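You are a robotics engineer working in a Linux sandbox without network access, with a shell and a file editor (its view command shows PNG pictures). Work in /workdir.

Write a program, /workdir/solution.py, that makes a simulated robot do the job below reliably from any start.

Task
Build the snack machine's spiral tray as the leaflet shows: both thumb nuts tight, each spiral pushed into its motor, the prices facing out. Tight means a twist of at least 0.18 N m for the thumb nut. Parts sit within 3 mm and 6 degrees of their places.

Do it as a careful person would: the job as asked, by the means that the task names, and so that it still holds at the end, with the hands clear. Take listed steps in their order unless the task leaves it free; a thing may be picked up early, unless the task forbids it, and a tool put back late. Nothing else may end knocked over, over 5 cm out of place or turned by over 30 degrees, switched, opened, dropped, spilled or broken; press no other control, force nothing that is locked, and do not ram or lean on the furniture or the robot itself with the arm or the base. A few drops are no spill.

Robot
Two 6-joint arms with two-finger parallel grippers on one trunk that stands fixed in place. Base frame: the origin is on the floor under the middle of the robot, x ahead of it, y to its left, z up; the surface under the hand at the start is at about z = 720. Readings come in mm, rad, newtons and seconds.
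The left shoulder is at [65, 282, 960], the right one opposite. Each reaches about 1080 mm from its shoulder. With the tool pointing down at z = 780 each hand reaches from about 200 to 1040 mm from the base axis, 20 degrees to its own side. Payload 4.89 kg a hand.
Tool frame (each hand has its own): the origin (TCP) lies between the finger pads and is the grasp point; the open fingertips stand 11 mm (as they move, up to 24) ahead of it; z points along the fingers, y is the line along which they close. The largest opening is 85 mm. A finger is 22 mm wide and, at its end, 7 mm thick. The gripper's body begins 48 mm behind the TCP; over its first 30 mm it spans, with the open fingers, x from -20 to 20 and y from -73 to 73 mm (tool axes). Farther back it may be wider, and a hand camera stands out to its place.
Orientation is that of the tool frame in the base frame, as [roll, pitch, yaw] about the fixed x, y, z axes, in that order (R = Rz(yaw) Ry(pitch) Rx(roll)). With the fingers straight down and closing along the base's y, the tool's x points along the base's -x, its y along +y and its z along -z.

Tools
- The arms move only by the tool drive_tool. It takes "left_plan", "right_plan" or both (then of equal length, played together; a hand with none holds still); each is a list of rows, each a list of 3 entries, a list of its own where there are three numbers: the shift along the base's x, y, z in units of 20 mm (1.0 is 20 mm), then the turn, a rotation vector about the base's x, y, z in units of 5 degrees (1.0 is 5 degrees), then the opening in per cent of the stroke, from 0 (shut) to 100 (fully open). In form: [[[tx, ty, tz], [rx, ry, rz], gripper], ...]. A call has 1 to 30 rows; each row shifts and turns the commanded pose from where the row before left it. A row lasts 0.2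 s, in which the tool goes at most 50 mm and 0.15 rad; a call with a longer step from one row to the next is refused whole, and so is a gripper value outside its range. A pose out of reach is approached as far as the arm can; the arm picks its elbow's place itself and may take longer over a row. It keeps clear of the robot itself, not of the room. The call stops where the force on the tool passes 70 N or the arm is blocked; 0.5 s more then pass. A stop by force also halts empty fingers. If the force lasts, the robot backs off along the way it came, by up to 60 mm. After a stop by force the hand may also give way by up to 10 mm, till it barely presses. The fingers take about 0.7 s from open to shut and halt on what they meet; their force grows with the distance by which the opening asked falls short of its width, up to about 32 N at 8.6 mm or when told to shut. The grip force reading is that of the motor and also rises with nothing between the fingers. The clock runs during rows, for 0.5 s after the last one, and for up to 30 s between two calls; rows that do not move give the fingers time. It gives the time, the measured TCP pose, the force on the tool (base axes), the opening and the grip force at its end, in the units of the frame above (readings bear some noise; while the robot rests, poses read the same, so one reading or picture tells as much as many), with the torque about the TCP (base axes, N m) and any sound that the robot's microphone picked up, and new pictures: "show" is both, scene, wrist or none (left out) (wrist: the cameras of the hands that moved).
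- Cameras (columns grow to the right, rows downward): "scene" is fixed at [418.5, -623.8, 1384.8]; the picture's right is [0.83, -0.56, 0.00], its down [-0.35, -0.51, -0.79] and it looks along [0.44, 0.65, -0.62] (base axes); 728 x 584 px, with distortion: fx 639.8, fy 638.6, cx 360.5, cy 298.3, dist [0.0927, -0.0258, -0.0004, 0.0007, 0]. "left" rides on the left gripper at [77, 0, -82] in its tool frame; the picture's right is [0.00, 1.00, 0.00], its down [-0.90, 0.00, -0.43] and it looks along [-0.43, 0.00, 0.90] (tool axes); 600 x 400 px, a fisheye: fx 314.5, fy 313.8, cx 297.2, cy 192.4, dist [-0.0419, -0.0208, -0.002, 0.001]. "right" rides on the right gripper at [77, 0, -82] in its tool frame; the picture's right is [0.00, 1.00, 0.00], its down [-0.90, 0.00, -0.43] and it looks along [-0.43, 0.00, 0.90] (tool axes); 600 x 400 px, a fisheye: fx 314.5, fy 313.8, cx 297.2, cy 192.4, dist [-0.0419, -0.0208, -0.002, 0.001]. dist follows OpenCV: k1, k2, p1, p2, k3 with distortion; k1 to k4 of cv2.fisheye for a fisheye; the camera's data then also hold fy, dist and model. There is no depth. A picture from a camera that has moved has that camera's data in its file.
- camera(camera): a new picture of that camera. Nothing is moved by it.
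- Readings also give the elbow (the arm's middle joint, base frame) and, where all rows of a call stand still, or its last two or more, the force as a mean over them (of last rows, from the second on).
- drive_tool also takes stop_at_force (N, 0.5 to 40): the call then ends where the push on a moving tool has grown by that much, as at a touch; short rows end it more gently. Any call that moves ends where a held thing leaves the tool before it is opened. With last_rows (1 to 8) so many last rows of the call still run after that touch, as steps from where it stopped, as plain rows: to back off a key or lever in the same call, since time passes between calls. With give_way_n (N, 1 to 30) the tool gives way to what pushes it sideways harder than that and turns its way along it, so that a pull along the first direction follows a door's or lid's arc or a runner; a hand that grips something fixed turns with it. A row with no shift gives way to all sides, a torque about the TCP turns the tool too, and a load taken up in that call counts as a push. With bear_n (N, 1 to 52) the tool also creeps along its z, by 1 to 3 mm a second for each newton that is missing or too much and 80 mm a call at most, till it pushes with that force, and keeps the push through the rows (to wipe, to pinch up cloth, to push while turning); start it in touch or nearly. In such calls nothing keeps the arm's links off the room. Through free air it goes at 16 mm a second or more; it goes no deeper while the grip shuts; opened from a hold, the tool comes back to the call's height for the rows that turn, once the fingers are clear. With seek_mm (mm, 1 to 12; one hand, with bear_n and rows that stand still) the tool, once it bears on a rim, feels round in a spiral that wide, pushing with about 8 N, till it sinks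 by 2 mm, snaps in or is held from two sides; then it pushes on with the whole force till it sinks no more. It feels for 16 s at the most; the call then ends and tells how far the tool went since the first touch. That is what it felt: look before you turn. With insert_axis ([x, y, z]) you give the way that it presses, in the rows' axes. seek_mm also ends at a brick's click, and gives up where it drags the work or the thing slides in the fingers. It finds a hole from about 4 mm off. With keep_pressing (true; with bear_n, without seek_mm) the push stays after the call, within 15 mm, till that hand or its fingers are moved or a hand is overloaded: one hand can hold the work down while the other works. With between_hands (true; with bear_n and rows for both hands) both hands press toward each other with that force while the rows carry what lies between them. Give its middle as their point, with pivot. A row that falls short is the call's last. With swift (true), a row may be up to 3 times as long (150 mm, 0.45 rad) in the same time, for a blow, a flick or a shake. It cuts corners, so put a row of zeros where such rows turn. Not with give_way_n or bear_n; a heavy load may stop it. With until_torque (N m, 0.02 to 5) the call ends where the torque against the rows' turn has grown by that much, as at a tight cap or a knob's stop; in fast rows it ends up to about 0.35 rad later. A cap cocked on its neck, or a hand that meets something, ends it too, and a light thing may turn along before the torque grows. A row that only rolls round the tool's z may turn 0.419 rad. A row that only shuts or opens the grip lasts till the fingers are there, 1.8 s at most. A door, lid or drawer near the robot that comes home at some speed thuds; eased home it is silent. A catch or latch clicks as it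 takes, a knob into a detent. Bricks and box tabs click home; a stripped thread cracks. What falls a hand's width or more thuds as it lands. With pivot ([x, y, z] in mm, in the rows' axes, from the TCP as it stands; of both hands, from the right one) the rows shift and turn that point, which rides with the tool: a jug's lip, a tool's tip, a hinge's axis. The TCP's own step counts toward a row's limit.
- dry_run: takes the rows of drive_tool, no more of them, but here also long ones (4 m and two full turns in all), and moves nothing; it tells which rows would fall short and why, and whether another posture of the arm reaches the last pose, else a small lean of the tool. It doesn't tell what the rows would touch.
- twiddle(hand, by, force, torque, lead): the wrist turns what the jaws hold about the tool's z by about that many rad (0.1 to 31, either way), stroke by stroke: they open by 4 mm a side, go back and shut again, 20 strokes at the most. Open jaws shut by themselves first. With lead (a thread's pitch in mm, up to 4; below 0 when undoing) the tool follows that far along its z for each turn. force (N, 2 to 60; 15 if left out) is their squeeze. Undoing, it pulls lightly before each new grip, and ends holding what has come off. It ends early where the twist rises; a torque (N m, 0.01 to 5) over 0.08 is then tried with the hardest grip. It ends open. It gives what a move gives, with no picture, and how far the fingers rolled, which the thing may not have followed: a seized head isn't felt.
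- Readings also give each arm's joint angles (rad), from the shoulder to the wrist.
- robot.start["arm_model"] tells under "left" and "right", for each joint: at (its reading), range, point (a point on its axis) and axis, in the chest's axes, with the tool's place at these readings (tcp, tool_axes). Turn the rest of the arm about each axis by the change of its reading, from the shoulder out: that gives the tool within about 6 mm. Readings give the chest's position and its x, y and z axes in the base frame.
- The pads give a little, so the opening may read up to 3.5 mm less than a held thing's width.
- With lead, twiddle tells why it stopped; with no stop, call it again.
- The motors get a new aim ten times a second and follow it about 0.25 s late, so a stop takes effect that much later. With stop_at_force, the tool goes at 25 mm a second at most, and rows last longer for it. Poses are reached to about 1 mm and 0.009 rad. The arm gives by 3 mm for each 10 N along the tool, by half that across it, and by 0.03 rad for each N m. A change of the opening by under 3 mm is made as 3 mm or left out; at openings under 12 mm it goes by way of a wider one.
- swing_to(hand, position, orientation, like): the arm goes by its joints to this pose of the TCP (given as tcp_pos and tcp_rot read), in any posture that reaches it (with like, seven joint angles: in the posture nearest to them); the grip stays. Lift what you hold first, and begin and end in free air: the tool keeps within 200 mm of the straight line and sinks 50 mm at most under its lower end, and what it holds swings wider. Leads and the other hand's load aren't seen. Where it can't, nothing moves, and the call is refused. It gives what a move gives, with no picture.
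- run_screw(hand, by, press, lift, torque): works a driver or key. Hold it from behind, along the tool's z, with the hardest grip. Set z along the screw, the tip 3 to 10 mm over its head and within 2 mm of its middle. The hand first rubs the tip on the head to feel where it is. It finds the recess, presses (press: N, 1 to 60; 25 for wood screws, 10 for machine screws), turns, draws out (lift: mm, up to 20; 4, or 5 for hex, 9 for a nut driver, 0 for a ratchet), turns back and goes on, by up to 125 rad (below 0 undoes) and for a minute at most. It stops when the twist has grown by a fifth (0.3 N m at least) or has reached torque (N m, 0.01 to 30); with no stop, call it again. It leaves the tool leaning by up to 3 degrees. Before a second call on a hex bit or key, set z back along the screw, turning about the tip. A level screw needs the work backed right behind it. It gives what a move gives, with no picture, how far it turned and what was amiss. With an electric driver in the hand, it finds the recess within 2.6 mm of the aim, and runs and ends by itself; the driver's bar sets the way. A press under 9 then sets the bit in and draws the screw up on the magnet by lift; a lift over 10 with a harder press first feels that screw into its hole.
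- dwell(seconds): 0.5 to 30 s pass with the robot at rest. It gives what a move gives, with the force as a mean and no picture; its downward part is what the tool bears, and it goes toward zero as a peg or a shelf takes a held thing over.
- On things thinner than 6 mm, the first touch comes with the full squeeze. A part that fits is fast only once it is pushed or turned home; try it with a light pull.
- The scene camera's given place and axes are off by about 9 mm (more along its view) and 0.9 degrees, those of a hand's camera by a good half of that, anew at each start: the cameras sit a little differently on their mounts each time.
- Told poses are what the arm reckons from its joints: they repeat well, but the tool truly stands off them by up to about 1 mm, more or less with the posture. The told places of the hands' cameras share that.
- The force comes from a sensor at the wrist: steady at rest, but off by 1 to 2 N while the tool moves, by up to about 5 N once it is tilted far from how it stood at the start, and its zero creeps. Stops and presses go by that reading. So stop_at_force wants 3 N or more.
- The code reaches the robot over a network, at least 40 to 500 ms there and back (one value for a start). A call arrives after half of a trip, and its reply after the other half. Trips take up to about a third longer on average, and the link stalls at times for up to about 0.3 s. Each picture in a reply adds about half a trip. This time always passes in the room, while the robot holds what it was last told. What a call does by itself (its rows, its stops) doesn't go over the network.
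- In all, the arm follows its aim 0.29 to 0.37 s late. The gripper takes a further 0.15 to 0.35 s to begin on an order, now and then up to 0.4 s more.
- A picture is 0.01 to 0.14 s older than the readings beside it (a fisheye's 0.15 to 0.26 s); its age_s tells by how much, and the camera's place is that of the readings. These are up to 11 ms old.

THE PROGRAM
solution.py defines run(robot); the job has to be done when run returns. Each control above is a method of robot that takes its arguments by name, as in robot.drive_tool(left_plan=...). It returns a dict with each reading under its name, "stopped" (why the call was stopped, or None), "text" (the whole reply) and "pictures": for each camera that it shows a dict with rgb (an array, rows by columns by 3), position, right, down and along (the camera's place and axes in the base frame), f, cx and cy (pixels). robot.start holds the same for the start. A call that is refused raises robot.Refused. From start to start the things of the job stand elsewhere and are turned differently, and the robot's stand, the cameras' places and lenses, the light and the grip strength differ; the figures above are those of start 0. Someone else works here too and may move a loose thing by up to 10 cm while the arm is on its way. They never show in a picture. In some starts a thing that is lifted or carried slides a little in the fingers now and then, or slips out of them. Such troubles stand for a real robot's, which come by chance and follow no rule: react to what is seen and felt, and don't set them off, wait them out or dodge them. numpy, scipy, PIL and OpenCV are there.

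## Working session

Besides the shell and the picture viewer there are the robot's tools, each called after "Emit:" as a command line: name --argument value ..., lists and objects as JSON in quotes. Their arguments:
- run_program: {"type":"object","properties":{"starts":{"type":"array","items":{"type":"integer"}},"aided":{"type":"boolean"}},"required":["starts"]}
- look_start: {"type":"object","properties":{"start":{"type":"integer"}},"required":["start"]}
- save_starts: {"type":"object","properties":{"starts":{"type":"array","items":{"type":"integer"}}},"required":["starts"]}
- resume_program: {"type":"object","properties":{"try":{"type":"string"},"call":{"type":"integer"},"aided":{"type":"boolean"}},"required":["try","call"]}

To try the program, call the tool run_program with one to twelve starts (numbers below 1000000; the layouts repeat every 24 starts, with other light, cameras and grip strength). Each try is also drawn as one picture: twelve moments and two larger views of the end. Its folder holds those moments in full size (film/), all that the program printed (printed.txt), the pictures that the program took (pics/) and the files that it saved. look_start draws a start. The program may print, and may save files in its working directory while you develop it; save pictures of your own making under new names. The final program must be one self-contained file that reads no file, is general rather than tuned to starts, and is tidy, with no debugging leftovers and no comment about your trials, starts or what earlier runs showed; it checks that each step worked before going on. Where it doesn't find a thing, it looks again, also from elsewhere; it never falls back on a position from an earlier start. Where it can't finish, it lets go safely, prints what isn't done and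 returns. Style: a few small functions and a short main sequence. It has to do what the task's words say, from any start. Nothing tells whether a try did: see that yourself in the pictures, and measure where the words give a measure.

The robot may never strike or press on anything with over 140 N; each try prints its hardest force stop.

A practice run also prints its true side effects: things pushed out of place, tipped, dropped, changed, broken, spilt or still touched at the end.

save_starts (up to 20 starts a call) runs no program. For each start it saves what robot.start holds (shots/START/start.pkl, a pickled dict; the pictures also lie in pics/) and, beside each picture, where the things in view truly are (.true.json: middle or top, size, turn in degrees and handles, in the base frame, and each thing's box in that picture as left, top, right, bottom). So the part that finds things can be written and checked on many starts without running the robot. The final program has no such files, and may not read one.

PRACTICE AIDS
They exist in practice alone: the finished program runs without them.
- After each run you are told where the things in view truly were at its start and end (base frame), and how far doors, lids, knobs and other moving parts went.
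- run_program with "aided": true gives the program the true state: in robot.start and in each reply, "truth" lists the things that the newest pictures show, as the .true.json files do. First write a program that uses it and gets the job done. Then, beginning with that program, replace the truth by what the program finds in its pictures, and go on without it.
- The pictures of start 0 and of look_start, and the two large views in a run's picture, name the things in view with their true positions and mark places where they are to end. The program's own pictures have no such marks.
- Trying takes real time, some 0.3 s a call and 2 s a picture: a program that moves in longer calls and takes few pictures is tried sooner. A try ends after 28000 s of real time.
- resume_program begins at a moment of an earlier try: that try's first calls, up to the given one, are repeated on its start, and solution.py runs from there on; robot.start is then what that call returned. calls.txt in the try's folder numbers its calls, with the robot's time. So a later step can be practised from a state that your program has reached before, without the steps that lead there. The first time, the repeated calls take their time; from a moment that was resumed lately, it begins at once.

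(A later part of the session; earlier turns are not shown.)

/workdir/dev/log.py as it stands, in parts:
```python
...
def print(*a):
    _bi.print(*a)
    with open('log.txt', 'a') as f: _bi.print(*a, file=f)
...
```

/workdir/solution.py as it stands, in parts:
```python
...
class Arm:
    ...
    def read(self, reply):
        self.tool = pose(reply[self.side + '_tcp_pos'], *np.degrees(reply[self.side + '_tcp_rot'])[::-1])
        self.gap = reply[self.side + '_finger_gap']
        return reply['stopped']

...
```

```bash
cd /workdir && wc -l dev/p*.py && cat dev/p4_job.py
```

```text
  352 dev/p1_shapes.py
  424 dev/p2_vision.py
  324 dev/p3_arms.py
  667 dev/p4_job.py
 1767 total


# ---------------------------------------------------------------- choosing grasps

LIFT = 60.0       # how far the hand goes straight down to a thing and up from it
REGRASP = 5.0     # the cost of setting a thing down on the way
HANDOVER = 8.0    # the cost of passing it to the other hand
PEG = 21.0        # how far a spiral is pushed along its lane
HUB = 61.5        # where along a spiral the pads hold both its hub and its wire
TILTS = 0, 15, -15, 28, -28, 38, -38, 45, -45, 55, -55    # of the hand about the line along which it closes
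LEANS = 0, 8, -8, 17, -17, 24, -24, 30, -30               # of the jaws round a spiral
ROLLS = np.array([0, 16, -16, 30, -30, 45, -45])          # that one carry can give to a spiral
MEETING = pose((640, 0, 1000), yaw=-35)


@dataclass
class Hop:
    """One carry: the grasp is the tool in the thing's frame, the goal lies in the tray's frame."""
    cost: float = np.inf
    arm: Arm = None
    grasp: np.ndarray = None
    width: float = 0.0
    goal: np.ndarray = None
    onward: 'Hop' = None    # the other hand's part, if the thing changes hands
    swing: np.ndarray = field(default_factory=pose)    # how the shutting jaws turn the thing, in its frame
    leeway: float = 0.0     # how much wider they open for that


def closings(thing):
    """The directions along which the jaws can close on the thing, with its width."""
    axes, size = thing.pose[:3, :3].T, thing.kind.size
    ways = list(zip(axes, size))
    if thing.kind is SPIRAL:
        level = unit(np.cross(Z, axes[0]))
        ways = [(Rotation.from_rotvec(lean * axes[0], degrees=True).apply(level), size[1]) for lean in LEANS]
    if thing.kind is NUT:
        ways += [(unit(axes[0] + sign * axes[1]), size[0]) for sign in (1, -1)]
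    return [(sign * axis, width) for axis, width in ways for sign in (1, -1) if width < 60 and abs(axis[2]) < 0.87]


def spots_along(thing, along, closing):
    """Where the pads may hold the thing, measured from its middle along a direction, with the cost."""
    if thing.kind is SPIRAL:
        # Away from the hub, each pad has to meet the wire well inside its edges.
        turns = np.arctan2(*(closing @ thing.pose[:3, 2:0:-1])) / (2 * np.pi)
        wire = PITCH * (0.5 + (turns + 0.23) % 0.5)
        return [(x * along @ thing.pose[:3, 0], cost) for x, cost in ((HUB, 0), (wire, 2), (wire - 1.5 * PITCH, 2))]
    length = abs(along @ thing.pose[:3, :3]) @ thing.kind.size
    shares = (0,) if thing.kind is NUT else (0, 0.18, -0.18, 0.33, -0.33) + (0.45, -0.45) * bool(thing.kind.holder)
    # A divider that leans between two spirals can only be taken by an end.
    ends = [(s * length, 12 * abs(s)) for s in (0.48, -0.48, 0.53, -0.53) if thing.leeway and length > 100]
    return [(s * length, 12 * s ** 2 + abs(s) * length / 60) for s in shares if abs(s) * length < 55] + ends


def grasps(thing):
    """All grasps of the thing as it lies, the plainest first: cost, tool in its frame, width."""
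    kind, found, back = thing.kind, [], inv(thing.pose)
    for y, width in closings(thing):
        along, frame = unit(np.cross(Z, y)), thing.pose.copy()
        frame[:3, :3] = np.column_stack([along, y, np.cross(along, y)])
        points = apply(inv(frame), thing.points())
        plain = 2 * abs(y[2]) + 1.5 * (kind in TAGS.values() and width == kind.size.min())
        for aside, spot_cost in spots_along(thing, along, y):
            depths = points[abs(points[:, 0] - aside) < 5, 2]
            top, bites = depths.min(), kind.bites + (np.ptp(depths) - 1,) * bool(np.ptp(depths) < min(kind.bites))
            for tilt, (rank, bite) in product(TILTS if abs(aside) < 65 else [0], enumerate(bites)):
                sine, cosine = abs(np.sin(np.radians(tilt))), np.cos(np.radians(tilt))
                tips = top + bite - 11 * sine
                grip = top + 25 if kind is SPIRAL else max(tips - 9 * cosine, top + 2)
                ahead = (tips - grip) / cosine - fingertip(width)
                tool = frame @ pose((aside, 0, grip), pitch=tilt) @ pose(ahead * Z)
                cost = plain + spot_cost + rank + (tilt / (28 if bite > 8 else 14)) ** 2
                found.append((cost, back @ tool, width))
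    return sorted(found, key=lambda grasp: grasp[0])


def strain(arm, thing, grasp, width, obstacles):
    """How awkward a grasp is for the arm: infinite if out of reach or in the way of things."""
    tool = thing.pose @ grasp
    if tool[2, 2] > -0.45 or not (arm.reaches(tool) and arm.reaches(backed(tool, LIFT))):
        return np.inf
    room = clearance(arm, tool, width + SPARE + thing.leeway, obstacles, thing.points()[:, 2].min())
    stretch, roll, _ = arm.posture(tool)
    awkward = max(0, stretch - 785) / 15 + 0.05 * abs(roll) + 2 * abs(tool[2, 1])
    return np.inf if room < 0.8 else 4 / min(room, 10) + awkward


def nearby(obstacles, frame):
    """The obstacles that a hand can meet at that place."""
    return obstacles[norm(obstacles[:, :2] - frame[:2, 3], axis=1) < 170 + 3.5 * (obstacles[:, 2] - TABLE)]


def holds_on(bench, thing, obstacles):
    """Yields the grasps that an arm can make on the thing, the plainest first, each after its plain cost."""
    obstacles = nearby(obstacles, thing.pose)
    for plain, grasp, width in grasps(thing):
        if distance(apply(inv(grasp), thing.kind.skin), hand_boxes(width)[6:]) > 2:
            tried = 3 * sum(apart(tool, thing.pose @ grasp) < 5 for tool in bench.misses)
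            for arm in bench.arms:
                if (cost := plain + tried + strain(arm, thing, grasp, width, obstacles)) < np.inf:
                    yield plain, Hop(cost, arm, grasp, width)


def pushes(thing, grasp):
    """Whether the thing can be pushed home in that grasp: a spiral needs a hold near its hub."""
    return thing.kind is not SPIRAL or grasp[0, 3] > HUB - 25


def best_hop(bench, thing, goals, obstacles):
    """The cheapest carry to one of the goals; each comes with the cost of what is left after it."""
    best, least, there = Hop(), min(left for _, left in goals), {}
    for plain, hold in holds_on(bench, thing, obstacles):
        if plain + least + 0.8 > best.cost:
            break
        for goal, left in goals:
            if hold.cost + left + 0.4 < best.cost and (left or pushes(thing, hold.grasp)):
                placed, key = Thing(thing.kind, bench.tray.pose @ goal), tuple(goal[:2, 3])
                there[key] = there[key] if key in there else nearby(obstacles, placed.pose)
                cost = hold.cost + left + strain(hold.arm, placed, hold.grasp, hold.width, there[key])
                best = replace(hold, cost=cost, goal=goal) if cost < best.cost else best
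    return best


def meeting(give, take):
    """The thing's pose for a handover: between the arms, with both hands leaning alike."""
    across = give.arm.sign * unit(take.grasp[:3, 2] - give.grasp[:3, 2])
    ahead = unit(np.cross(give.grasp[:3, 2] + take.grasp[:3, 2] - 0.05 * give.grasp[:3, 0], across))
    frame = MEETING.copy()
    frame[:3, :3] = MEETING[:3, :3] @ [ahead, across, np.cross(ahead, across)]
    return frame


def can_meet(give, take):
    """Whether both hands reach the handover and keep clear of each other as they come and go."""
    frame = meeting(give, take)
    if not all(hop.arm.reaches(frame @ hop.grasp @ pose(-back * Z)) for hop in (give, take) for back in (0, LIFT)):
        return False
    return all(distance(apply(inv(other.grasp) @ one.grasp @ pose(-back * Z), hand_kind(one.width + SPARE).skin),
                        hand_boxes(other.width + SPARE)) > 5
               for back in (0, 12, 24) for one, other in ((give, take), (take, give)))


def best_handover(bench, thing, goals, obstacles):
    """The cheapest carry to one of the goals in which the thing changes hands."""
    gives = [hold for _, hold in islice(holds_on(bench, thing, obstacles), 100)]
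    takes = [replace(hold, cost=hold.cost + left, goal=goal) for goal, left in goals
             for _, hold in islice(holds_on(bench, Thing(thing.kind, bench.tray.pose @ goal), obstacles), 100)
             if left or pushes(thing, hold.grasp)]
    pairs = [(give, take) for give, take in product(gives, takes)
             if give.arm is not take.arm and give.grasp[:3, 2] @ take.grasp[:3, 2] < 0.6]
    for give, take in sorted(pairs, key=lambda pair: pair[0].cost + pair[1].cost)[:5000]:
        if can_meet(give, take):
            return replace(give, cost=give.cost + HANDOVER + take.cost, goal=take.goal, onward=take)
    return Hop()


def roll_of(frame):
    return np.degrees(np.arctan2(*frame[2, 1:3]))


def ways_to_sit(thing, seat, any_roll=4):
    """The poses in which the thing fits the seat. A spiral may keep a roll of up to so many degrees."""
    if thing.kind is SPIRAL and abs(roll_of(thing.pose)) <= any_roll:
        return [seat @ pose(roll=roll_of(thing.pose))]
    return [seat @ twin for twin in thing.kind.twins]


def stopovers(bench, thing, seat, obstacles):
    """Free places in the tray where the thing can wait for another grasp."""
    kind = thing.kind
    if kind is SPIRAL:
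        return [pose(-PEG * X) @ seat @ pose(roll=roll) for roll in np.r_[0, roll_of(thing.pose) + ROLLS]]
    if kind.holder:
        seats = [seat for other, seat in SEATS if (other.size == kind.size).all()]
        return [seat @ flip for seat in seats for flip in FLIPS[:2] if not any(
            norm(apply(bench.tray.pose, seat[:3, 3]) - t.pose[:3, 3]) < 20 for t in bench.things(thing)[1:])]
    up, lying = thing.pose[2, :3], [way for rest in kind.rests[1:] for way in (rest, rest.T)]
    rests = [UPRIGHT] + [rest for rest in lying if rest[2, :3] @ up > 0.7 * up[2] + 0.5]
    spots = [pose((x, y, FLOOR + kind.half_height(rest)), yaw) @ rest for rest in rests
             for x, y in ((-45, -112), (-45, 0), (-45, 112), (10, -75), (10, 75)) for yaw in range(0, 360, 45)]
    points = apply(inv(bench.tray.pose), nearby(obstacles, bench.tray.pose))
    return [spot for spot in spots if distance(apply(inv(spot), points), kind.boxes) > 4]


def route(bench, thing, seat, obstacles, stops=2):
    """One hand's next carry on the thing's way to its seat: straight there, or to a stopover."""
    goals = [(way, 0.0) for way in ways_to_sit(thing, seat)]
    if thing.kind is SPIRAL:
        goals += [(spot, REGRASP + 3 + abs(roll_of(spot)) / 3) for spot in stopovers(bench, thing, seat, obstacles)]
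        return best_hop(bench, thing, goals, obstacles)
    hop = best_hop(bench, thing, goals, obstacles)
    untried = stopovers(bench, thing, seat, obstacles) if stops and hop.cost > REGRASP + 3 else []
    while untried:
        hopes = [(spot, REGRASP + 3 + 12 * (spot[2, 2] < 0.5)) for spot in untried]
        hop = best_hop(bench, thing, goals + hopes, obstacles)
        if not any(hop.goal is spot for spot in untried):
            return hop
        untried = [spot for spot in untried if spot is not hop.goal]
        onward = route(bench, Thing(thing.kind, bench.tray.pose @ hop.goal), seat, obstacles, stops - 1)
        goals.append((hop.goal, REGRASP + onward.cost))
        if onward.cost < 3 + 12 * (hop.goal[2, 2] < 0.5) + 2:
            break
    return best_hop(bench, thing, goals, obstacles) if len(goals) > 1 else hop


def swung(thing):
    """The thing as the jaws can turn it: a motor on the table, a leaning plate upright by its top edge."""
    if thing.kind is MOTOR:
        return [Thing(MOTOR, turned(thing.pose, a), 0.6 * abs(a)) for a in (10, -10, 20, -20, 30, -30, 40, -40)]
    face = thing.pose[:3, thing.kind.size.argmin()]
    if not thing.kind.holder or abs(face[2]) > 0.9:
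        return []
    slope, lean = unit(Z - face[2] * face), np.arcsin(face[2])
    edge = thing.pose[:3, 3] + slope * (abs(slope @ thing.pose[:3, :3]) @ thing.kind.size / 2 - 7)
    swing = nudged(pose(edge), np.r_[0, 0, 0, lean * np.cross(slope, face)]) @ pose(-edge)
    return [Thing(thing.kind, swing @ thing.pose, 14 * abs(np.tan(lean)))]


def plan(bench, thing, seat):
    """The best next carry. A thing that has fallen over may be passed from hand to hand to right it."""
    obstacles = bench.obstacles(thing)
    hops = [route(bench, thing, seat, obstacles)]
    for aimed in swung(thing):
        if not hops[0].arm:
            hop = route(bench, aimed, seat, obstacles)
            hops[0] = replace(hop, swing=inv(thing.pose) @ aimed.pose, leeway=aimed.leeway)
    if hops[0].cost > (HANDOVER + 4 if thing.pose[2, 2] < 0.9 and thing.kind is not SPIRAL else 3 * HANDOVER):
        goals = [(way, 0.0) for way in ways_to_sit(thing, seat)]
        goals += [(spot, REGRASP + 3) for spot in stopovers(bench, thing, seat, obstacles) if spot[2, 2] > 0.99][:8]
        hops.append(best_handover(bench, thing, goals, obstacles))
    return min(hops, key=lambda hop: hop.cost)


# ---------------------------------------------------------------- handling

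NEAREST = 570.0    # nothing is drawn nearer to the robot than this
# How freely a fit may move a held thing, in the tool's axes: as it was taken, and after a slide.
GRIPPED, SLIDING = (0.08, 1, 0.02, 0.001, 0.001, 0.002), (4, 1, 4, 0.003, 0.15, 0.003)


def close_in(arm, tool, depth, back=Z):
    """Lowers the open hand over a thing, minding the last part of the way."""
    arm.settle(pose((depth + 6) * back) @ tool)
    if arm.feel(offset(arm.tool, tool)[:3] @ back * back, 8, stride=4) > 1.5:
        raise Trouble('something is in the way of the fingers')


def grip(thing, hop, back):
    """Takes hold of the thing, coming from that side. Returns its pose in the tool's frame."""
    arm, aimed = hop.arm, inv(hop.grasp)
    close_in(arm, thing.pose @ hop.grasp, thing.kind.bites[0], back)
    # Jaws that shut on nothing would push their tips into the table.
    for opening in (hop.width - 10, 0) if hop.width > 20 else (0,):
        arm.jaws(opening)
        # A leaning plate only comes upright as it is lifted.
        cocked = np.clip(arm.gap - hop.width, 0, hop.leeway * bool(thing.kind.holder))
        if abs(arm.gap - cocked - hop.width + 1) > 2 + hop.width / 20:
            raise Trouble(f'the jaws missed the {thing.kind.name}')
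    arm.load = apply(aimed, corners(thing.kind.boxes))
    return nudged(aimed, offset(aimed, inv(arm.tool) @ thing.pose) * [1, 0, 1, 0, 1, 0])


def pick(bench, thing, hop):
    """Finds the thing once more from above and grips it. Returns its pose in the tool's frame."""
    arm, tool = hop.arm, thing.pose @ hop.swing @ hop.grasp
    arm.opening = hop.width + SPARE + hop.leeway
    bench.bring(arm, backed(tool, LIFT))
    seen, score = judge([arm.shoot()], thing, (3, 3, 0.05, 0.001, 0.001, 0.02), bench.things(thing), (1.5, 3))
    if score < DOUBTFUL - 0.05:
        raise Trouble(f'the {thing.kind.name} has been moved')
    # Where a divider ends is seen better from its sides.
    thing.pose = seen.pose @ pose((inv(seen.pose) @ thing.pose)[0, 3] * X * (thing.kind is DIVIDER)) @ hop.swing
< truncated lines 278-327 >
...e(raised(goal, depth + 10))
    arm.feel((goal[2, 3] - 6 - arm.tool[2, 3]) * Z, 8 if depth else 4)
    if depth and arm.tool[2, 3] - goal[2, 3] > depth / 2:
        arm.seek()
    return arm.tool[2, 3] - goal[2, 3] < max(depth - 4, 5)


def plug(arm, along):
    """Pushes the peg of the spiral that lies in its lane into the motor. True if it went home."""
    arm.rise(0.8)
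    start = arm.tool
    if arm.feel((PEG + 12) * along, 7, stride=1.0) < 17:
        return True
    arm.move(start, stride=10)
    return False


def unplug(bench, thing, arm):
    """Draws a gripped spiral back along its lane if its peg is in a motor or under the bar."""
    beyond = apply(inv(bench.tray.pose), thing.points())[:, 0].max() - 74
    if thing.kind is SPIRAL and lies_on(bench.tray, thing) and beyond > 0:
        arm.move(pose(-beyond * bench.tray.pose[:3, 0]) @ arm.tool, stride=4)


def landing(bench, thing, hop, seated):
    """Where the thing is set down: a spiral lands short of its seat."""
    return bench.tray.pose @ pose(-PEG * X * (seated and thing.kind is SPIRAL)) @ hop.goal


def place(bench, thing, hop, gripped, seated):
    """Carries the gripped thing to the hop's goal and sets it in."""
    arm, kind = hop.arm, thing.kind
    depth = kind.depth if seated or kind.holder else 0
    bench.bring(arm, raised(landing(bench, thing, hop, seated) @ inv(gripped), LIFT + 20))
    held = sight(bench, thing, hop, gripped)
    for trust in (0.15, 0, 0.3, 0):
        arm.move(raised(landing(bench, thing, hop, seated) @ inv(held), depth + 12), stride=20)
        # This low, the parts on the tray may block the camera's view.
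        with suppress(OutOfView):
            held = sight(bench, thing, hop, gripped, trust)
        home = sink(arm, landing(bench, thing, hop, seated) @ inv(held), depth)
        if plug(arm, bench.tray.pose[:3, 0]) if seated and kind is SPIRAL else home:
            thing.pose = bench.tray.pose @ hop.goal
            return
    raise Trouble(f'the {kind.name} does not go in')


def let_go(arm, width):
    arm.jaws(width + SPARE)
    arm.move(backed(arm.tool, LIFT), stride=20)


def whereabouts(bench, thing, lost, goal):
    """Where to look first for a thing that left the fingers at that pose."""
    if norm((lost - bench.tray.pose @ goal)[:2, 3]) < 20:
        return bench.tray.pose @ goal
    return pose((*(lost - thing.pose)[:2, 3], 0)) @ thing.pose


def put_down(bench, thing, hop, held, origin):
    """After trouble: sets the thing down with the tool at that pose, if it is still held."""
    arm = hop.arm
    arm.jaws(0)
    if arm.holds(hop.width):
        thing.pose = origin @ held
        arm.rise(20)
        bench.bring(arm, backed(origin, LIFT))
        sink(arm, origin, 25 if thing.kind.holder and abs(thing.pose[2, 2]) > 0.9 else 0)
    else:
        thing.pose = whereabouts(bench, thing, arm.tool @ held, hop.goal)


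def carry(bench, thing, hop, seated):
    """Makes one hop. A thing that cannot be set in goes back to where it came from."""
    tool, held = thing.pose @ hop.grasp, None
    try:
        held = pick(bench, thing, hop)
        unplug(bench, thing, hop.arm)
        origin = hop.arm.tool
        bench.loose.remove(thing)
        hop.arm.move(raised(origin, LIFT) if thing.kind is SPIRAL else backed(origin, LIFT), stride=20)
        if hop.onward:
            held, hop = hand_over(bench, thing, hop, held), hop.onward
            origin = landing(bench, thing, hop, seated) @ inv(held)
        place(bench, thing, hop, held, seated)
    except Trouble:
        bench.misses += [tool, tool @ pose(yaw=180)]
        if thing not in bench.loose:
            put_down(bench, thing, hop, held, origin)
        raise
    finally:
        bench.loose = [t for t in bench.loose if t is not thing] + [thing]
        let_go(hop.arm, hop.width)


def headings(thing, step):
    """Angles all round, beginning along the thing's length."""
    return np.degrees(np.arctan2(*thing.pose[1::-1, thing.kind.size.argmax()])) + np.arange(0, 360, step)


def roomier(thing, obstacles):
    """The level shifts that keep the thing well on the table, the least crowded first."""
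    def crowding(shift):
        local = [apply(inv(thing.pose), obstacles - share * shift) for share in (0.3, 0.6, 1)]
        return sum(np.exp(-gaps(points, thing.kind.boxes) / 6).sum() for points in local)

    shifts = [apply(pose(yaw=yaw), 30 * X) for yaw in headings(thing, 20)]
    return sorted((s for s in shifts if s[0] > -1 or thing.pose[0, 3] + s[0] > NEAREST), key=crowding)


def tops(thing):
    """Places on the thing that the shut fingertips can press on."""
    points, sides = thing.points(), (thing.pose[:3, :3] * thing.kind.size).T[np.argsort(thing.kind.size)[1:]]
    return [np.r_[spot[:2], points[norm((points - spot)[:, :2], axis=1) < 10, 2].max()]
            for spot in thing.pose[:3, 3] + list(product((0, 0.25, -0.25), repeat=2)) @ sides]


def way_to_shove(bench, thing):
    """An arm, its tool with the shut fingertips on the thing, and a shift into more room."""
    obstacles = nearby(bench.obstacles(thing), thing.pose)
    tools = [pose(top + fingertip(0) * Z, yaw) @ DOWN for top in tops(thing) for yaw in headings(thing, 30)]
    for shift, room, tool, arm in product(roomier(thing, obstacles), (5, 1.5), tools, bench.arms):
        if arm.reaches(tool) and arm.reaches(pose(shift + LIFT * Z) @ tool) and all(
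                clearance(arm, pose(share * shift) @ tool, 0, obstacles) > room for share in (1, 0.5, 0)):
            return arm, tool, shift
    raise Trouble(f'the {thing.kind.name} is out of reach')


def shove(bench, thing):
    """Drags a thing that the jaws cannot get at into more room."""
    arm, tool, shift = way_to_shove(bench, thing)
    arm.opening = 0
    bench.bring(arm, raised(tool, LIFT))
    arm.settle(raised(tool, 8))
    arm.feel(-16 * Z, 4)
    arm.drive([np.r_[shift / 10, 0, 0, 0]] * 10, bear_n=6)
    arm.rise(LIFT)
    thing.pose = pose(shift) @ thing.pose


def straddle(bench, tools, width):
    """Lowers open jaws to the handiest of some tool poses at one place. Returns the arm."""
    arm = min(bench.arms, key=lambda arm: arm.posture(tools[0])[0])
    tool = min(tools, key=lambda tool: abs(arm.posture(tool)[1]))
    arm.opening = width + SPARE
    bench.bring(arm, raised(tool, LIFT))
    close_in(arm, tool, 12)
    return arm


def straighten(bench, spiral, seat):
    """Slides a spiral home by the top of its wire, where dividers keep the jaws from its sides."""
    wire = moved(SPIRAL.edges[abs(SPIRAL.edges[:, 0]) < PITCH / 2], spiral.pose)
    crest = wire[wire[:, 2].argmax()]
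    tool = pose(crest[:3] + (fingertip(4) - 6) * Z, np.degrees(np.arctan2(crest[4], crest[3]))) @ DOWN
    arm = straddle(bench, [tool, turned(tool, 180)], 4)
    try:
        arm.jaws(0)
        arm.settle(nudged(arm.tool, offset(spiral.pose, bench.tray.pose @ pose(-4 * X) @ seat) * [1, 1, 0, 0, 0, 1]))
        arm.feel(10 * bench.tray.pose[:3, 0], 7, stride=1.0)
        spiral.pose = bench.tray.pose @ seat
    finally:
        let_go(arm, 4)


# ---------------------------------------------------------------- the job

STEPS = ([(MOTOR, pose((95, y, 34))) for y in LANES.values()],
         [(BAR, pose((95, 0, 68)))],
         [(NUT, pose((95, y, 87.5))) for y in STUDS],
         [(SPIRAL, pose((0.7, y, 31))) for y in LANES.values()],
         [(DIVIDER, pose((-12, y, 32))) for y in CLIPS],
         [(TAGS[colour], pose((-108, y, 22))) for colour, y in LANES.items()])
SEATS = list(chain(*STEPS))
# How far off its seat a thing may seem (mm and rad).
PLAY = {NUT: (3, 3, 8, 0.1, 0.1, 1), SPIRAL: (2.3, 2.1, 2.5, 0.11, 0.06, 0.035)}
TIGHT_NUT = 81.5    # the height of its middle


def sits(bench, thing, seat):
    """Whether the thing was seen in that seat, the right way round."""
    allowed = PLAY.get(thing.kind, (2.6, 2.6, 2.2, 0.06, 0.06, 0.06))
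    seen = inv(bench.tray.pose) @ thing.pose
    return any((abs(offset(way, seen)) < allowed).all() for way in ways_to_sit(thing, seat))


def persist(bench, step, *details):
    """Does a step. After any trouble it looks over the table again and begins the step anew."""
    for attempt in range(7):
        try:
            if attempt:
                bench.survey(20 * (attempt % 3 - 1))
            return step(bench, *details)
        except Trouble as trouble:
            print(f'Trouble: {trouble}.')
    raise Trouble('the same step failed again and again')


def install(bench, kind, seat, fitting=True):
    """Brings a loose thing of a kind into the seat, hop by hop, and sees that it is there."""
    target = apply(bench.tray.pose, seat[:3, 3])
    things = sorted((t for t in bench.loose if t.kind is kind), key=lambda t: norm(t.pose[:3, 3] - target))
    for thing in things:
        for hops in range(7):
            bench.examine(thing)
            # A spiral that keeps rolling back, or lies beside a divider, goes in with the roll that it has.
            aim = seat if hops < 4 and bench.wanted(DIVIDER) == len(CLIPS) else ways_to_sit(thing, seat, 180)[0]
            if sits(bench, thing, aim):
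                return thing
            hop = plan(bench, thing, aim)
            if hop.arm:
                carry(bench, thing, hop, fitting and norm(hop.goal[:3, 3] - seat[:3, 3]) < 1)
            elif kind is SPIRAL and apart(thing.pose, bench.tray.pose @ aim) < PEG:
                straighten(bench, thing, aim)
            elif thing is things[-1] or lies_on(bench.tray, thing):
                shove(bench, thing)
            else:
                break
    raise Trouble(f'there is no {kind.name} that can be brought to its place')


def free_shift(bench):
    """The way over the table that brings the tray nearest without its meeting anything."""
    points = bench.obstacles(bench.tray)
    local = apply(inv(bench.tray.pose), points)
    points = points[(abs(local[:, :2]) > TRAY.size[:2] / 2).any(1)]
    room = apply(bench.tray.pose, corners(TRAY.boxes[:1]))[:, 0].min() - NEAREST
    shifts = [np.array([-x, y, 0.0]) for x in np.arange(room, 15, -10) for y in range(-40, 41, 10)]
    outline = np.array([block((*TRAY.size[:2], 200))])
    margin = min(10, distance(apply(inv(bench.tray.pose), points), outline) - 0.5)
    for shift in sorted(shifts, key=lambda s: s[0] + 0.7 * abs(s[1])):
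        if all(distance(apply(inv(bench.tray.pose), points - share * shift), outline) > margin
               for share in np.linspace(1, 0.1, 10)):
            return shift
    return None


def drag_tray(bench, shift):
    """Slides the tray by its nearest middle clip, with the fingers against the walls behind that."""
    arm, width = bench.arms[0], 10.2
    outward = bench.tray.pose[0, 0] > 0
    handle = pose((-89.5 if outward else 65, 0, FLOOR + 2.5 + fingertip(width)), 0 if outward else 180) @ DOWN
    arm.opening = width + SPARE
    bench.bring(arm, raised(bench.tray.pose @ handle, LIFT + 30))
    bench.follow_tray([arm.shoot()])
    try:
        close_in(arm, bench.tray.pose @ handle, 20)
        arm.jaws(0)
        left = arm.feel(shift, 35, stride=5)
        bench.shift_tray(pose(shift - left * unit(shift)) @ bench.tray.pose)
        arm.move(pose(4 * -unit(shift)) @ arm.tool)
    finally:
        let_go(arm, width)
    bench.follow_tray(bench.look_at(bench.tray, [Z]))


def fetch_tray(bench):
    """Draws the tray toward the robot, so that the left hand reaches straight down all over it."""
    spots = [pose((x, y, 150)) @ DOWN for x in (-108, 95) for y in (-112, 112)]
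    if any(bench.arms[0].posture(bench.tray.pose @ spot)[0] > 785 for spot in spots):
        install(bench, BAR, pose((0, 0, FLOOR + 6)), fitting=False)
        if (shift := free_shift(bench)) is not None:
            drag_tray(bench, shift)


def tighten(bench, nut, seat):
    """Runs the nut down its stud until the twist rises, and sees that it has come down."""
    for _ in range(3):
        spot = pose(apply(bench.tray.pose, (*seat[:2, 3], 0))[:3] * [1, 1, 0] + nut.pose[2, 3] * Z)
        arm = straddle(bench, [raised(spot, fingertip(28) - 1.5) @ twin @ DOWN for twin in NUT.twins], 28)
        for _ in range(6):
            stopped = arm.read(arm.robot.twiddle(hand=arm.side, by=31, force=15, torque=0.3, lead=1.0))
            if stopped:
                break
        arm.opening = arm.gap
        arm.rise(LIFT)
        bench.examine(nut)
        if 'twist' in (stopped or '') and apply(inv(bench.tray.pose), nut.pose[:3, 3])[2] < TIGHT_NUT + 2:
            return
    raise Trouble('a thumb nut does not come tight')


def fit_part(bench, kind, seat):
    thing = install(bench, kind, seat)
    if kind is NUT:
        tighten(bench, thing, seat)
    elif kind in (MOTOR, BAR):
        thing.pose = bench.tray.pose @ seat
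    bench.loose.remove(thing)
    bench.fitted.append(thing)


def empty_seats(bench, seats=SEATS):
    return [(kind, seat) for kind, seat in seats if not any(
        t.kind is kind and norm((bench.tray.pose @ seat - t.pose)[:3, 3]) < 10 for t in bench.fitted)]


def inspect(bench):
    """Looks the tray over. Parts that are not clamped and have left their seats count as loose again."""
    shots = bench.look_at(bench.tray, [Z + 0.5 * side for side in (X, Y, -X, -Y)])
    bench.follow_tray(shots)
    for thing in [t for t in bench.fitted if t.kind not in (MOTOR, BAR, NUT) or bench.wanted(BAR)]:
        seen, score = identify(shots, thing, bench.things(thing))
        if score < DOUBTFUL:
            seen, score = identify(bench.look_at(thing, [Z + 0.5 * X, Z - 0.5 * X]), thing, bench.things(thing))
        if score < DOUBTFUL or norm(offset(thing.pose, seen.pose)[:3]) > 1.8:
            thing.pose = seen.pose if score > LIKELY else thing.pose
            bench.fitted.remove(thing)
            bench.loose.append(thing)


def prepare(bench):
    persist(bench, Bench.survey)
    persist(bench, fetch_tray)


def build(bench):
    """Does the leaflet's steps in their order. Before each, what has left its seat is put right."""
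    for stage in range(1, len(STEPS) + 4):
        for step in STEPS[:stage]:
            # From left to right: the seats that both hands reach stay free the longest, as stopovers.
            for kind, seat in sorted(empty_seats(bench, step), key=lambda s: -(bench.tray.pose @ s[1])[1, 3]):
                persist(bench, fit_part, kind, seat)
        persist(bench, inspect)
        if not empty_seats(bench):
            return
    raise Trouble('parts keep leaving their seats')


def withdraw(bench):
    for arm in bench.arms:
        try:
            bench.fly(arm, arm.park)
        except (Trouble, arm.robot.Refused) as trouble:
            print(f'Not parked: {trouble}.')


def run(robot):
    bench = Bench(robot)
    try:
        prepare(bench)
        build(bench)
        print('The tray is built.')
    except (Trouble, robot.Refused) as trouble:
        print(f'Not done: {trouble}. Still to fit:', ', '.join(kind.name for kind, _ in empty_seats(bench)))
    withdraw(bench)
```

```bash
cd /workdir && python -c "import ast;ast.parse(open('solution.py').read());print('parses')" && grep -nE "^(import|from) " solution.py && echo '--- file access / aids / leftovers:' && grep -nEi "open\(|pickle|truth|imwrite|np\.(load|save)|TODO|debug|trial|layout|runs/" solution.py; echo '--- prints:'; grep -n "print(" solution.py; echo '--- last run:'; for d in runs/036_start*; do echo "$d: $(tr '\n' '|' < $d/printed.txt | cut -c1-420)"; done
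```

```text
parses
7:from contextlib import suppress
8:from copy import copy
9:from dataclasses import dataclass, field, replace
10:from functools import cache
11:from itertools import chain, islice, pairwise, product
13:import cv2
14:import numpy as np
15:from numpy.linalg import inv, norm
16:from scipy.ndimage import binary_dilation, gaussian_filter
17:from scipy.optimize import least_squares
18:from scipy.spatial.transform import Rotation
--- file access / aids / leftovers:
634:                trial = places + steps[:, :3], turns @ Rotation.from_rotvec(steps[:, 3:] / levers).as_matrix()
635:                trial += self.scores(images, *trial),
636:                better = trial[2] > scores
637:                places[better], turns[better], scores[better] = (values[better] for values in trial)
--- prints:
1616:            print(f'Trouble: {trouble}.')
1756:            print(f'Not parked: {trouble}.')
1764:        print('The tray is built.')
1766:        print(f'Not done: {trouble}. Still to fit:', ', '.join(kind.name for kind, _ in empty_seats(bench)))
--- last run:
runs/036_start165: The tray is built.|
runs/036_start166: Trouble: the left arm did not arrive (stopped in row 4 (left hand): the held thing left the tool; the commanded pose is now the measured one).|Trouble: the left arm did not arrive (None).|The tray is built.|
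runs/036_start168: Trouble: the left arm did not arrive (stopped in row 14 (left hand): the held thing left the tool; the commanded pose is now the measured one).|Trouble: the spiral has been moved.|Trouble: the spiral is not where it was.|Trouble: the spiral is not where it was.|Trouble: the jaws missed the spiral.|Trouble: the jaws missed the spiral.|Trouble: the jaws missed the spiral.|Not done: the same step failed again and again.
runs/036_start170: Trouble: the bar has been moved.|The tray is built.|
runs/036_start177: The tray is built.|
runs/036_start181: The tray is built.|
runs/036_start183: The tray is built.|
runs/036_start185: Trouble: the right arm did not arrive (None).|Trouble: the left arm did not arrive (stopped in row 7 (left hand): the held thing left the tool; the commanded pose is now the measured one).|The tray is built.|
runs/036_start186: Trouble: the right arm did not arrive (stopped in row 5 (right hand): the held thing left the tool; the commanded pose is now the measured one).|The tray is built.|
runs/036_start187: The tray is built.|
runs/036_start190: Trouble: the left arm did not arrive (stopped in row 5 (left hand): the held thing left the tool; the commanded pose is now the measured one).|Trouble: the jaws missed the spiral.|The tray is built.|
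```

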